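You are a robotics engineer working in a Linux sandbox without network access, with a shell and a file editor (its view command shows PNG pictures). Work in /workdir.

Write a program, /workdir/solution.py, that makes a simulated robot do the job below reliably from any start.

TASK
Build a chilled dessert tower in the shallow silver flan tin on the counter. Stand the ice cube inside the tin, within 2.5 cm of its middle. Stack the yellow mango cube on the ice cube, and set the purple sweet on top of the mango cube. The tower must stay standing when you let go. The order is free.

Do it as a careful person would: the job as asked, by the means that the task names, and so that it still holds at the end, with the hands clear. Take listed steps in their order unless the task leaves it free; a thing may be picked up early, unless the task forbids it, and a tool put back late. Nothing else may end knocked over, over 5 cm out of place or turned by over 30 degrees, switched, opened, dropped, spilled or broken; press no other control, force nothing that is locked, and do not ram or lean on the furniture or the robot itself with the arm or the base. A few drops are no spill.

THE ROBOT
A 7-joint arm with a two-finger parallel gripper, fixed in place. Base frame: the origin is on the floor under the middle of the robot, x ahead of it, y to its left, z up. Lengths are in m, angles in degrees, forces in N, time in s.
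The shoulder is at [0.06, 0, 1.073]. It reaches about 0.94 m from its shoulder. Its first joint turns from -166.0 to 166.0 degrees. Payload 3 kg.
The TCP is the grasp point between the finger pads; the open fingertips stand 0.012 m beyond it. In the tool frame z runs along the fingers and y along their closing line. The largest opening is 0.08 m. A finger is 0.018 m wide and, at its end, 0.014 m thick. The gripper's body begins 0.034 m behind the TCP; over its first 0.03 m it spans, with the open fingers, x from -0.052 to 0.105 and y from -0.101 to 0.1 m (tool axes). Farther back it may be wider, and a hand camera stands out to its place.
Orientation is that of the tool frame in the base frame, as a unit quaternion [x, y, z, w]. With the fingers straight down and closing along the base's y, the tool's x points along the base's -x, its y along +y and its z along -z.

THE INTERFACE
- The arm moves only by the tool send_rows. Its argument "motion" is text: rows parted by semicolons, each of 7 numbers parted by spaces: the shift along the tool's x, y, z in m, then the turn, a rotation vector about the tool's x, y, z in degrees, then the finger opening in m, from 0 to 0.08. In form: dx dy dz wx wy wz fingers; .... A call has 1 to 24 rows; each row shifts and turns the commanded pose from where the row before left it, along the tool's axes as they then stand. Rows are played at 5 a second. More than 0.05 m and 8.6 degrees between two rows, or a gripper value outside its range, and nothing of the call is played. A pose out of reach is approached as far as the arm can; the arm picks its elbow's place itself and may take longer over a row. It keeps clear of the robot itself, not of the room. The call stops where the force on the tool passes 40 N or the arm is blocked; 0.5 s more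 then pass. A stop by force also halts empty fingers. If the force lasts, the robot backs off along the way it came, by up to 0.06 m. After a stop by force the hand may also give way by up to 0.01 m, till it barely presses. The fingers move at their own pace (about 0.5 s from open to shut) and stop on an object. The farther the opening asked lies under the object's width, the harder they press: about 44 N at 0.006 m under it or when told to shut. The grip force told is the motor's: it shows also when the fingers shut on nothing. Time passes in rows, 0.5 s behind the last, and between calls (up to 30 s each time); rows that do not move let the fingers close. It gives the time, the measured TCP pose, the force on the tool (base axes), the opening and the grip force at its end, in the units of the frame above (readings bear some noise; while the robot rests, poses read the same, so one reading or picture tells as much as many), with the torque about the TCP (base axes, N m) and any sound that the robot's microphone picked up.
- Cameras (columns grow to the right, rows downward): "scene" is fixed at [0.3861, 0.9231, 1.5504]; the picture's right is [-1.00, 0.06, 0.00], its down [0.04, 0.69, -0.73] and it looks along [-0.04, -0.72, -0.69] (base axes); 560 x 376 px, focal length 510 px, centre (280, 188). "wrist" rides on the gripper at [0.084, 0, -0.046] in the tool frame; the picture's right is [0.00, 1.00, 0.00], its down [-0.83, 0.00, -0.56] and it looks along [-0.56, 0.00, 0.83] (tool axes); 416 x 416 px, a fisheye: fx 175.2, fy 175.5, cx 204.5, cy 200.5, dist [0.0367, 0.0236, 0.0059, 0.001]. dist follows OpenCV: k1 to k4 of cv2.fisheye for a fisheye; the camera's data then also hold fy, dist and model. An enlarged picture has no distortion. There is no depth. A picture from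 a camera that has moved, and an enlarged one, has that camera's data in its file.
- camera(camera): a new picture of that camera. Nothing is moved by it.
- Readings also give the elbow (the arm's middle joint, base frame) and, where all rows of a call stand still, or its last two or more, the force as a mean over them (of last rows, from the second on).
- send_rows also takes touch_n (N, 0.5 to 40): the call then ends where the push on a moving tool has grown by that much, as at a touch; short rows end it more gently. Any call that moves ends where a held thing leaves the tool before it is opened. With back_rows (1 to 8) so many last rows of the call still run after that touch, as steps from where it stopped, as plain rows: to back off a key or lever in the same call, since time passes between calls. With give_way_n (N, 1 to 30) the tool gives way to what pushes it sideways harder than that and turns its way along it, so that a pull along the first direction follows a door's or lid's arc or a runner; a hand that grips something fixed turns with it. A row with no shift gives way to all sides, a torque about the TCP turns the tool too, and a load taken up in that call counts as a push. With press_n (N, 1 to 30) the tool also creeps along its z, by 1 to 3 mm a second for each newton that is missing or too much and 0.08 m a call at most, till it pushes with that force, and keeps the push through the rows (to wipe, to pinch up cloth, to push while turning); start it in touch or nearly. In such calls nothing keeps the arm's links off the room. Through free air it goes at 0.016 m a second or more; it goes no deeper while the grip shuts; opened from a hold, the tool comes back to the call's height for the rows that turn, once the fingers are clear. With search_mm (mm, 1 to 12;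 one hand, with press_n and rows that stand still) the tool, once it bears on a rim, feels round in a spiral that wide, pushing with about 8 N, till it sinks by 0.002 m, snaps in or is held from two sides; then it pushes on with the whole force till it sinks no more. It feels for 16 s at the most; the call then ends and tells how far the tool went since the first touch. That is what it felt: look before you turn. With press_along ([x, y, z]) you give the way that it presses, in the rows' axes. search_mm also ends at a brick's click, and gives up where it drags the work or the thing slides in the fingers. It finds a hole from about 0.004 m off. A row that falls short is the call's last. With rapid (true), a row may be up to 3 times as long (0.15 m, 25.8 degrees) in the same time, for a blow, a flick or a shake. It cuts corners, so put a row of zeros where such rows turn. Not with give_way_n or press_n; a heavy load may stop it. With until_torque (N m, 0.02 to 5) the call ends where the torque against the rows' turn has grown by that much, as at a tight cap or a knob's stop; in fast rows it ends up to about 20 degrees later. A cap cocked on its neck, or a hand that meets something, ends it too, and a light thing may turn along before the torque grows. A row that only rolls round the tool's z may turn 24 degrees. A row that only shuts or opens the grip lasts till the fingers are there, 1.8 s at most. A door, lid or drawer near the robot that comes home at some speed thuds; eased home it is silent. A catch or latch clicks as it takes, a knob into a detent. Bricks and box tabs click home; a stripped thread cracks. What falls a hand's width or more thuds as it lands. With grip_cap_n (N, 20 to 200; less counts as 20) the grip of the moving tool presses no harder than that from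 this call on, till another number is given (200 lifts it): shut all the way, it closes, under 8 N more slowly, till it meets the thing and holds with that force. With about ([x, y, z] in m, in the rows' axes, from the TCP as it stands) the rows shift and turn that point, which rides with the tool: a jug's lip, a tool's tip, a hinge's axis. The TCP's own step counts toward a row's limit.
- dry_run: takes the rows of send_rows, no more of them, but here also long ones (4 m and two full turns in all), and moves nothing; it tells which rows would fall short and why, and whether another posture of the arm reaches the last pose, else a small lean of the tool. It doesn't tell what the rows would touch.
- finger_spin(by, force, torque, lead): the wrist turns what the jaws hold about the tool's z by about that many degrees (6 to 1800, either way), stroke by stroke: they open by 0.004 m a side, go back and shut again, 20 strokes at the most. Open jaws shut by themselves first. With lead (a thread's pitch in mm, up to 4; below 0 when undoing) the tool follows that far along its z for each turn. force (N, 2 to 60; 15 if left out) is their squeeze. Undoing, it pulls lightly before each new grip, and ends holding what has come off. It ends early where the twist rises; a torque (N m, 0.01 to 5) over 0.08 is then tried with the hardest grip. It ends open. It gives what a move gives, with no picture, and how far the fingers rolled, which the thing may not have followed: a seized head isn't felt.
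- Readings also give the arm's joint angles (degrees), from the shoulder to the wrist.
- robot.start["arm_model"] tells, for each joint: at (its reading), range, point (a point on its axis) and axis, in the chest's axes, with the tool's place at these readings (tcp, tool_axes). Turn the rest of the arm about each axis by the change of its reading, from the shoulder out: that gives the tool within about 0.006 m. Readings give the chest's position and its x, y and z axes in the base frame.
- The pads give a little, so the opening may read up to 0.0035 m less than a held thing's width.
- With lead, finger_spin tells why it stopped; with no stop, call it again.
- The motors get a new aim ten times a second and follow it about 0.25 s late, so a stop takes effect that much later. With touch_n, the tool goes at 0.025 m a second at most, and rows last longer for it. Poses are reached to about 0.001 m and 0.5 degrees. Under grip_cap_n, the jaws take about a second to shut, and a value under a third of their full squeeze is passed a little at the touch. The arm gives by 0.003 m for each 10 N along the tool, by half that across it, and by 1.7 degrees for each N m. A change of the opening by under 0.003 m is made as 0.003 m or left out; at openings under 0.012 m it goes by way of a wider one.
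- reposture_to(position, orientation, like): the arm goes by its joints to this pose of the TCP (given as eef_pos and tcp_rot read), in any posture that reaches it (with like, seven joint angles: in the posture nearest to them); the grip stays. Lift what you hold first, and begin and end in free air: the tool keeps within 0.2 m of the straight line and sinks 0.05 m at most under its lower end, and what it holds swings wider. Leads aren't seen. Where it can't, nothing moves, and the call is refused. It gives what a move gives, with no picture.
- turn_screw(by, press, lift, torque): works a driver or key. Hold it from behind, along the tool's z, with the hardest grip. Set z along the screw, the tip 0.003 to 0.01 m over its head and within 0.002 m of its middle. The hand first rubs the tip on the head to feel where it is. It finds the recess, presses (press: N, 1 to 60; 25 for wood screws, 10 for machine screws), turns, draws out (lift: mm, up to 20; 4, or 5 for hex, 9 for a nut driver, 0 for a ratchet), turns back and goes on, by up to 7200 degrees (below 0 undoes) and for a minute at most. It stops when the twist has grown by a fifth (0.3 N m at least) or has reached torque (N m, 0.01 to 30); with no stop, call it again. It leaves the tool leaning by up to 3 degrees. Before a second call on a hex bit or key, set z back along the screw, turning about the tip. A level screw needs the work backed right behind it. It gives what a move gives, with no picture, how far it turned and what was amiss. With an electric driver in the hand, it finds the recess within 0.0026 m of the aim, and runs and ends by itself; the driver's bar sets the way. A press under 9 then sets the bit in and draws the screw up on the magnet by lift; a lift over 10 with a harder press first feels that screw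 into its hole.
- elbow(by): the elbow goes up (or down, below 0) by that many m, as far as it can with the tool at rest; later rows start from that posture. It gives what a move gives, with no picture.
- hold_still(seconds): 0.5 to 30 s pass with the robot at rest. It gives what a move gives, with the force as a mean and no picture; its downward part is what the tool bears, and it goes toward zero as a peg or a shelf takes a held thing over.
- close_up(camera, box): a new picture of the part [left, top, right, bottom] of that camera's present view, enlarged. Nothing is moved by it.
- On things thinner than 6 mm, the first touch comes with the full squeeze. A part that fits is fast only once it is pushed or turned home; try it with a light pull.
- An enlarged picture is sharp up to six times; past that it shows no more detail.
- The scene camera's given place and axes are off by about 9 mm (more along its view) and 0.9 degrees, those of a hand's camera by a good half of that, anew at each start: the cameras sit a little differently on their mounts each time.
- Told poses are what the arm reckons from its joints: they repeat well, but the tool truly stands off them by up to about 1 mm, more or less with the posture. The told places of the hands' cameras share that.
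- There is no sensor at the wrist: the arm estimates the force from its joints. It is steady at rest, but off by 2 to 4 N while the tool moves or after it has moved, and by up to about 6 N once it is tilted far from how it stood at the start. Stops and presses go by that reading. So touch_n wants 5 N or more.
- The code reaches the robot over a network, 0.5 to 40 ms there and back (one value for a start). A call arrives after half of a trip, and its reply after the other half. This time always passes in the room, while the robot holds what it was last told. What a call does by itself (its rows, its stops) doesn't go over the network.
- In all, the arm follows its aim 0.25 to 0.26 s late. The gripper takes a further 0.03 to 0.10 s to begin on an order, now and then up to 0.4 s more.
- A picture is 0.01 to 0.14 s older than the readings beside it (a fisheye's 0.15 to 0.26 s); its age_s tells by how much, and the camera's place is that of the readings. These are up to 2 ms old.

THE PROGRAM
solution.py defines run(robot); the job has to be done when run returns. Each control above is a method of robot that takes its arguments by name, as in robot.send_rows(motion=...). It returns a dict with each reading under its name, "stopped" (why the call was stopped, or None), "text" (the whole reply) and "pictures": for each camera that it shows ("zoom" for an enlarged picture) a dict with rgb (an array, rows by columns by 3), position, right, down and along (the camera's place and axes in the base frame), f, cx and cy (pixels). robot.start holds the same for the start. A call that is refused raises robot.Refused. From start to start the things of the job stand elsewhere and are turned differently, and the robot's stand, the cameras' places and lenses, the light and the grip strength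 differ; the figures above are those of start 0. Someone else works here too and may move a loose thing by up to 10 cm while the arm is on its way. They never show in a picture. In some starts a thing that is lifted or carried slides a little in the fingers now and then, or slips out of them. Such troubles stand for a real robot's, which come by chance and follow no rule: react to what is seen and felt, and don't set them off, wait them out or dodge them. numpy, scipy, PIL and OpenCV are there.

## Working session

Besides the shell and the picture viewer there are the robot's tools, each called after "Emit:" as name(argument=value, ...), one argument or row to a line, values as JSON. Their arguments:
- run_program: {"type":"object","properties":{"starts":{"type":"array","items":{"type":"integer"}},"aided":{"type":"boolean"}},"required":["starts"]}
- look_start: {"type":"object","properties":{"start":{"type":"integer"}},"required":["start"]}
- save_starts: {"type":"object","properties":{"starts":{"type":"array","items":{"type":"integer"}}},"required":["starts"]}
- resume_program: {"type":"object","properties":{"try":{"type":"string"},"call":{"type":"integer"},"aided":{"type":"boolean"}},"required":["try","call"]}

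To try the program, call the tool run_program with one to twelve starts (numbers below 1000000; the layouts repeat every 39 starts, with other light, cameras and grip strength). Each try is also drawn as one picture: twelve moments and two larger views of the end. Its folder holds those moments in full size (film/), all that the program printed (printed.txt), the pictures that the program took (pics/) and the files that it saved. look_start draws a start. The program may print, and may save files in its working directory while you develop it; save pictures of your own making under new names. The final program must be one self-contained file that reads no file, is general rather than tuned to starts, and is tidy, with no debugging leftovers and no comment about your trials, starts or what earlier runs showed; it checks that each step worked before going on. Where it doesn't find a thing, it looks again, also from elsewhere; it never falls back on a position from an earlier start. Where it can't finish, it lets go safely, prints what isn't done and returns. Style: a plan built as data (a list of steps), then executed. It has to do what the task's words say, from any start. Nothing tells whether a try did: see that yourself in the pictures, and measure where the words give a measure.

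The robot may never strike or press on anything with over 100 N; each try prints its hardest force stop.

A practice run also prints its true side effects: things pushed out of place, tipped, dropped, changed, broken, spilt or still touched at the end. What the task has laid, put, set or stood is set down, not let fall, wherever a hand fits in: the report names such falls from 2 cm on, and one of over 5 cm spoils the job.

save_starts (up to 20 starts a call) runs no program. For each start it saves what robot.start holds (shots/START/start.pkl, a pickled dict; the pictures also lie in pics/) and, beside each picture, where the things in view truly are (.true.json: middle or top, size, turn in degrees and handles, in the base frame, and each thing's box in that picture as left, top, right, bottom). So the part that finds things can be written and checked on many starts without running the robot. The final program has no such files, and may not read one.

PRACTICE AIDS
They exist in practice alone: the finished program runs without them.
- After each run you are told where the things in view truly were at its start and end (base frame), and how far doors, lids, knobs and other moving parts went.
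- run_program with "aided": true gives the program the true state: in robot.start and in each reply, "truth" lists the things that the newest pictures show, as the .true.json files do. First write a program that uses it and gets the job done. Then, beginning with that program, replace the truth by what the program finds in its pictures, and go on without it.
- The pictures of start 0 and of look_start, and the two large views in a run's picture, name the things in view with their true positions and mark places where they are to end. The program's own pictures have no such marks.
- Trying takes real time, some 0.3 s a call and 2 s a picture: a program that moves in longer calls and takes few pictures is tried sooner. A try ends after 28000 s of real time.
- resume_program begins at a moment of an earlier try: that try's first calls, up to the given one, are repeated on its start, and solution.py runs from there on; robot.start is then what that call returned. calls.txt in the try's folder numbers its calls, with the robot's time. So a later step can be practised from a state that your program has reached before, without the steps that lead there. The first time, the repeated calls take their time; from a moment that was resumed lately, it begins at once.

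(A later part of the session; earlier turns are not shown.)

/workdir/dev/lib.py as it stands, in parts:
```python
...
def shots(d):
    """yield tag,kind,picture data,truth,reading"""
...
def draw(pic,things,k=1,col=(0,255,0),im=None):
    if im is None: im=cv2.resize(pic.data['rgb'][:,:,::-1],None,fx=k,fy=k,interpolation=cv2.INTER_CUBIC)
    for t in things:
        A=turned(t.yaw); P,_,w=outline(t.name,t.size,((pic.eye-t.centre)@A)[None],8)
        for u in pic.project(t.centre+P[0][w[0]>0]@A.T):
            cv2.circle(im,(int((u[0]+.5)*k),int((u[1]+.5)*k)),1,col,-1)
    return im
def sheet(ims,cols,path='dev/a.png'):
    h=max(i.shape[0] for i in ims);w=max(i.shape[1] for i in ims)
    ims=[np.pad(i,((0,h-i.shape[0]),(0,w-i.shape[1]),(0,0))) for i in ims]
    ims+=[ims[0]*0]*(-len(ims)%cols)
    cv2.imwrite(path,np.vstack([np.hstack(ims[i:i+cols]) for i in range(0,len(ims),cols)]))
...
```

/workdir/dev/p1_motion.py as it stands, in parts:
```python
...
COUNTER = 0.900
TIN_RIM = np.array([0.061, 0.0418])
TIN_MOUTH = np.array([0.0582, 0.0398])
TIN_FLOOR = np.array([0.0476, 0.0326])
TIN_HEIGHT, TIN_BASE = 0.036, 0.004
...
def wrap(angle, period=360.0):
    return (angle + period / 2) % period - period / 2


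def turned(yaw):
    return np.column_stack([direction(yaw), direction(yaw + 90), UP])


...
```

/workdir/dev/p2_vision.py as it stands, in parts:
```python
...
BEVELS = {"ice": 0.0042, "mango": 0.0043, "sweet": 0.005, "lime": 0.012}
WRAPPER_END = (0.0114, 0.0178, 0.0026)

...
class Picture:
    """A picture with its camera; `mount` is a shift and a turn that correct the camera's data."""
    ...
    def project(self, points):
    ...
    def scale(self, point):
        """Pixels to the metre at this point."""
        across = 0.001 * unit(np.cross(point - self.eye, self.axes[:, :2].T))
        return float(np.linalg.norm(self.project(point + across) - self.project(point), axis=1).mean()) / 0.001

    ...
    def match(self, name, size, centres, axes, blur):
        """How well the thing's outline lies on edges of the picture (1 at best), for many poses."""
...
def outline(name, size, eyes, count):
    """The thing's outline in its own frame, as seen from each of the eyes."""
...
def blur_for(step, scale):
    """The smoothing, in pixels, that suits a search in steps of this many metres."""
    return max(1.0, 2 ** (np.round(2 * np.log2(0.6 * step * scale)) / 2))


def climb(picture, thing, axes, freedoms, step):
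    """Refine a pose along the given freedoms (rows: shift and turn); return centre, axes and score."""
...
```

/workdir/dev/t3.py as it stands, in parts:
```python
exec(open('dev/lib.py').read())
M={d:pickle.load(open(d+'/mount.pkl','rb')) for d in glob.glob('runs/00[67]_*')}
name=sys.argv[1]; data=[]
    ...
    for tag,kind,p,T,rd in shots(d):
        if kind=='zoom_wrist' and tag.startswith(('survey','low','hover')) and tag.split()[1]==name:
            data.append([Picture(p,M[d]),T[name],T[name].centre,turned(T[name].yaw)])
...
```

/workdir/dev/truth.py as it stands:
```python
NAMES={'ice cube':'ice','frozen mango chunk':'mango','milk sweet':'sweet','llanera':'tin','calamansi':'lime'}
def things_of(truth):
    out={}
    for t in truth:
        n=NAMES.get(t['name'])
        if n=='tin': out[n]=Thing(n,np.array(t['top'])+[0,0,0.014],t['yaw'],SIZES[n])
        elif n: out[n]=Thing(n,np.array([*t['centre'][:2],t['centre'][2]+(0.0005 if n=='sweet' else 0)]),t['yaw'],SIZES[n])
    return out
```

```bash
cd /workdir; sed -i 's/TIN_RIM = np.array(\[0.061, 0.0418\])/TIN_RIM = np.array([0.0604, 0.0416])/; s/\[0.0582, 0.0398\]/[0.0576, 0.0386]/; s/\[0.0476, 0.0326\]/[0.0474, 0.0326]/' dev/p1_motion.py; sed -i 's/(0.0114, 0.0178, 0.0026)/(0.010, 0.0178, 0.0026)/' dev/p2_vision.py
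cat > dev/t9.py <<'E'
exec(open('dev/lib.py').read())
def inhand(pic,t,A,tool):
    x,y,z=tool.T
    offs=np.array([a*x+b*y+c*z for a in np.arange(-.008,.0081,.001) for b in (-.001,0,.001) for c in np.arange(-.003,.0121,.001)])
    s=pic.match(t.name,t.size,t.centre+offs,np.broadcast_to(A,(len(offs),3,3)),blur_for(.001,pic.scale(t.centre)))
    return climb(pic,replace(t,centre=t.centre+offs[s.argmax()]),A,[(*x,0,0,0),(*y,0,0,0),(*z,0,0,0),(0,0,0,*y)],0.0005)
R={};ims=[]
for d in sorted(glob.glob('runs/00[67]_*')):
    m=pickle.load(open(d+'/mount.pkl','rb'))
    for tag,kind,p,T,rd in shots(d):
        if kind!='zoom_wrist': continue
        w,n=(tag.split()+[''])[:2]
        if w not in('grip','lift','over','near'): continue
        tool=Rotation.from_quat(rd['tcp_rot']).as_matrix(); P=np.array(rd['eef_pos']); pic=Picture(p,m)
        if w=='grip':
            off0=(T[n].centre-P)@tool; yaw=np.degrees(np.arctan2(tool[1,1],tool[0,1])); yaw=T[n].yaw+wrap(yaw-T[n].yaw,90); A0=tool.T@turned(yaw)
        t=replace(T[n],centre=P+tool@off0)
        c,A,s=inhand(pic,t,tool@A0,tool)
        e=1000*(c-T[n].centre)@tool
        if w=='grip': e0=e
        pitch=Rotation.from_matrix(tool.T@A@A0.T).as_rotvec(degrees=True)[1]
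        R.setdefault(w+' '+n,[]).append([*e,*(e-e0)[[0,2]],pitch,s])
        if abs(e[0])>3 or abs(e[2])>3 or s<.3:
            print(d,tag,e.round(1),round(pitch,1),round(s,2),(1000*((T[n].centre-P)@tool-off0)).round(1))
            im=draw(pic,[],1); Pn,_,wt=outline(n,t.size,((pic.eye-c)@A)[None],8)
            for u in pic.project(c+Pn[0][wt[0]>0]@A.T): cv2.circle(im,(int(u[0]),int(u[1])),1,(0,255,0),-1)
            ims.append(im)
for k,v in R.items():
    v=np.array(v); print(k.ljust(12),'mean',v.mean(0).round(1),'sd',v.std(0).round(1),'smin',v[:,-1].min().round(2),np.median(v[:,-1]).round(2))
sheet(ims[:16],4)
E
python dev/t9.py
```

```text
runs/006_start1 over mango [-4.  -0.3  3.8] -5.8 0.65 [0.  0.3 1.8]
runs/006_start1 near mango [-4.5 -0.1  4.3] -7.7 0.6 [0.1 0.5 1.8]
runs/006_start1 over sweet [-2.9  0.   3.8] -1.1 0.55 [0.  0.2 0.4]
runs/006_start12 grip mango [-9.5 -0.9  3.2] 0.0 0.38 [0. 0. 0.]
runs/006_start2 near sweet [-5.9  1.6  2.6] -0.0 0.39 [ 1.1 -0.2  0.1]
runs/006_start20 lift mango [-3.2 -0.3  2.5] -17.9 0.54 [0.7 0.3 0. ]
runs/006_start20 over mango [-3.5  0.4  2.4] -9.6 0.6 [ 0.5 -0.3 -0.1]
runs/006_start20 near mango [-3.5 -0.2  2.6] -10.9 0.55 [-0.1  0.6 -0. ]
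runs/006_start20 near sweet [-3.2 -0.8  2.3] -1.6 0.53 [0.4 0.1 0.3]
runs/006_start28 over mango [-3.3 -3.1  1.6] -3.8 0.39 [-0.   0.6 -0.8]
runs/006_start28 grip sweet [-4.4 -0.3  2.7] -1.1 0.46 [0. 0. 0.]
runs/006_start28 lift sweet [-4.7 -0.8  2.3] -1.1 0.48 [0.4 0.5 0.4]
runs/006_start28 over sweet [-3.6 -0.5  1.9] -1.1 0.42 [-0.1  0.6  0.6]
runs/006_start28 near sweet [-3.1 -0.7  1.5] 0.0 0.39 [-0.7  0.4  2.5]
runs/006_start3 lift mango [-3.6  1.   1.5] -6.4 0.66 [0.1 0.2 0. ]
runs/006_start3 over mango [-4.9  0.8  1.7] -5.1 0.64 [ 0.5  0.2 -0.3]
runs/006_start3 near mango [-4.2  0.8  1.4] -3.8 0.55 [ 0.   0.3 -0.3]
runs/006_start3 grip sweet [-3.3 -1.4  3.1] 0.0 0.56 [0. 0. 0.]
runs/006_start3 over sweet [-4.5 -0.3  1.9] -2.1 0.48 [ 0.5 -1.3  0.6]
runs/006_start4 grip mango [-5.3 -0.1  1. ] 0.0 0.5 [0. 0. 0.]
runs/006_start4 lift mango [-5.1  0.4  2.1] 1.9 0.47 [ 0.4 -0.4  0.1]
runs/006_start4 over mango [-4.7 -1.   1.4] -2.6 0.57 [-0.4  0.2  0.2]
runs/006_start4 near mango [-4.8 -0.7  1. ] -1.3 0.54 [-0.5 -0.1  0.4]
runs/006_start5 grip sweet [-4.   0.4  2.6] -1.1 0.44 [0. 0. 0.]
runs/006_start5 lift sweet [-3.3  0.7  1.3] -0.5 0.49 [0.3 0.3 0.6]
runs/006_start6 grip mango [-4.9 -0.5  1.4] -12.8 0.63 [0. 0. 0.]
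runs/006_start6 over mango [-3.3 -1.9  0.7] -12.8 0.61 [-0.1  0.6 -0.2]
runs/006_start6 near mango [-3.6 -1.8  1.5] -9.0 0.54 [-1.2  0.4 -0.5]
runs/007_start46 grip mango [-3.5  0.   1.9] -16.6 0.68 [0. 0. 0.]
runs/007_start46 over mango [-3.6  0.5  1.6] -14.1 0.68 [-0.1  0.1 -0. ]
runs/007_start46 near mango [-4.3 -0.3  2. ] -9.0 0.66 [-0.2  0.4  0.5]
runs/007_start46 near sweet [-3.5 -0.   1.8] -1.1 0.58 [0.4 0.3 0.3]
runs/007_start48 lift ice [-6.1 -0.5  5.5] 9.5 0.54 [-0.4 -0.5  0.1]
runs/007_start48 grip mango [-4.5  0.2  4. ] -1.3 0.44 [0. 0. 0.]
runs/007_start48 over mango [-3.5 -0.6  1.8] -5.8 0.55 [-1.3 -0.   4.6]
runs/007_start48 near mango [-6.6 -1.2  4. ] -12.1 0.5 [-0.7 -0.3  4.4]
runs/007_start48 grip sweet [-4.5 -0.7  3.4] -1.6 0.51 [0. 0. 0.]
runs/007_start49 lift ice [-4.  -1.2  4.4] -7.2 0.58 [-0.2  0.3 -0.7]
runs/007_start49 near mango [-2.4 -0.7  3.1] -16.6 0.61 [-0.3  0.2  0.3]
runs/007_start50 lift mango [-3.1  1.3  2. ] -9.6 0.72 [ 0.5  0.3 -0.3]
runs/007_start50 over mango [-4.3  0.9  2. ] -10.2 0.69 [1.3 0.2 0. ]
runs/007_start50 near mango [-4.   0.6  2.1] -5.8 0.64 [ 0.7 -0.  -0.9]
runs/007_start50 near sweet [-3.5  0.4  2.1] -1.1 0.6 [-0.5 -0.8  1.8]
runs/007_start53 near mango [-3.2  0.3  3. ] -9.6 0.56 [-0.2  0.9 -0.3]
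runs/007_start53 grip sweet [-8.   0.5  5. ] 0.5 0.4 [0. 0. 0.]
runs/007_start53 near sweet [-3.2  0.4  2.6] -2.1 0.43 [0.2 0.4 0.2]
runs/007_start54 grip mango [-6.1  1.9  2.1] -1.9 0.41 [0. 0. 0.]
runs/007_start54 grip sweet [-3.   1.2  5. ] 0.5 0.51 [0. 0. 0.]
runs/007_start54 lift sweet [-3.7  0.9  5.4] 0.0 0.5 [-0.3  0.6  0.6]
runs/007_start55 grip mango [-4.  -0.   0.6] -3.8 0.56 [0. 0. 0.]
runs/007_start55 lift mango [-3.3  0.2  0.6] -3.8 0.62 [-1.   0.3  0.1]
runs/007_start55 over mango [-4.   0.2  1.7] 0.6 0.54 [-1.  -0.1 -0.2]
runs/007_start55 near mango [-3.8 -0.3  0.8] -2.6 0.6 [-1.2  0.7  1.1]
runs/007_start56 lift ice [-4.7 -0.8  2.6] -1.8 0.48 [ 0.2 -0.   0. ]
runs/007_start57 grip mango [-4.4 -0.2  3.6] -10.2 0.62 [0. 0. 0.]
runs/007_start57 lift mango [-3.1 -1.   3.6] -7.7 0.64 [ 0.6  0.6 -0.5]
runs/007_start57 over mango [-4.2  0.2  2.8] -10.2 0.7 [ 0.7 -0.2  0.2]
runs/007_start57 near mango [-5.  -0.6  3.8] -7.0 0.64 [ 0.7  0.6 -0.7]
runs/007_start58 near ice [ 5.1  1.  -2.4] -1.8 0.53 [ 0.1 -0.   0.3]
runs/007_start60 over mango [-3.1 -0.3  1.4] -7.7 0.66 [ 0.1  1.  -0.3]
runs/007_start60 near mango [-3.   0.8  1.8] -7.0 0.61 [-0.2  0.2 -0.2]
runs/007_start60 grip sweet [-5.1  0.9  4.1] -2.1 0.44 [0. 0. 0.]
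runs/007_start60 over sweet [-3.7  1.1  2.7] -1.1 0.47 [ 0.3 -0.4  0.4]
grip ice     mean [-0.1 -0.4 -0.3  0.   0.  -0.6  0.8] sd [1.  0.8 0.9 0.  0.  1.2 0.1] smin 0.57 0.83
lift ice     mean [-0.8 -0.3  0.3 -0.6  0.6 -0.1  0.8] sd [1.8 0.9 1.7 1.7 1.3 2.7 0.1] smin 0.48 0.81
over ice     mean [-0.1 -0.2 -0.3  0.1 -0.  -1.2  0.8] sd [1.  0.8 1.  1.  0.6 2.  0.1] smin 0.57 0.82
near ice     mean [ 0.2 -0.4 -0.4  0.4 -0.1 -0.8  0.8] sd [1.5 1.  1.  1.5 0.9 1.6 0.1] smin 0.53 0.83
grip mango   mean [-2.7  0.3  1.2  0.   0.  -4.9  0.5] sd [2.4 0.8 1.4 0.  0.  5.8 0.1] smin 0.38 0.52
lift mango   mean [-1.7 -0.1  0.9  1.  -0.3 -5.4  0.6] sd [1.5 0.9 1.3 2.4 1.3 5.7 0.1] smin 0.37 0.56
over mango   mean [-2.6 -0.3  1.3  0.1  0.1 -8.1  0.6] sd [1.6 1.1 1.1 2.6 1.5 4.4 0.1] smin 0.39 0.6
near mango   mean [-2.9 -0.2  1.5 -0.2  0.3 -5.6  0.6] sd [1.7 0.8 1.6 2.5 1.6 4.9 0.1] smin 0.38 0.55
grip sweet   mean [-2.2 -0.1  1.9  0.   0.  -0.5  0.5] sd [2.1 0.9 1.5 0.  0.  0.6 0. ] smin 0.4 0.5
lift sweet   mean [-1.3 -0.1  1.1  0.9 -0.8 -0.1  0.5] sd [1.4 0.8 1.2 2.1 1.3 0.6 0. ] smin 0.43 0.5
over sweet   mean [-1.7 -0.2  1.   0.5 -0.9 -0.5  0.5] sd [1.3 1.  1.1 2.3 1.6 0.6 0.1] smin 0.42 0.53
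near sweet   mean [-2.2 -0.4  1.4  0.  -0.6 -0.4  0.5] sd [1.2 0.8 0.9 2.4 1.5 0.7 0.1] smin 0.39 0.52
```

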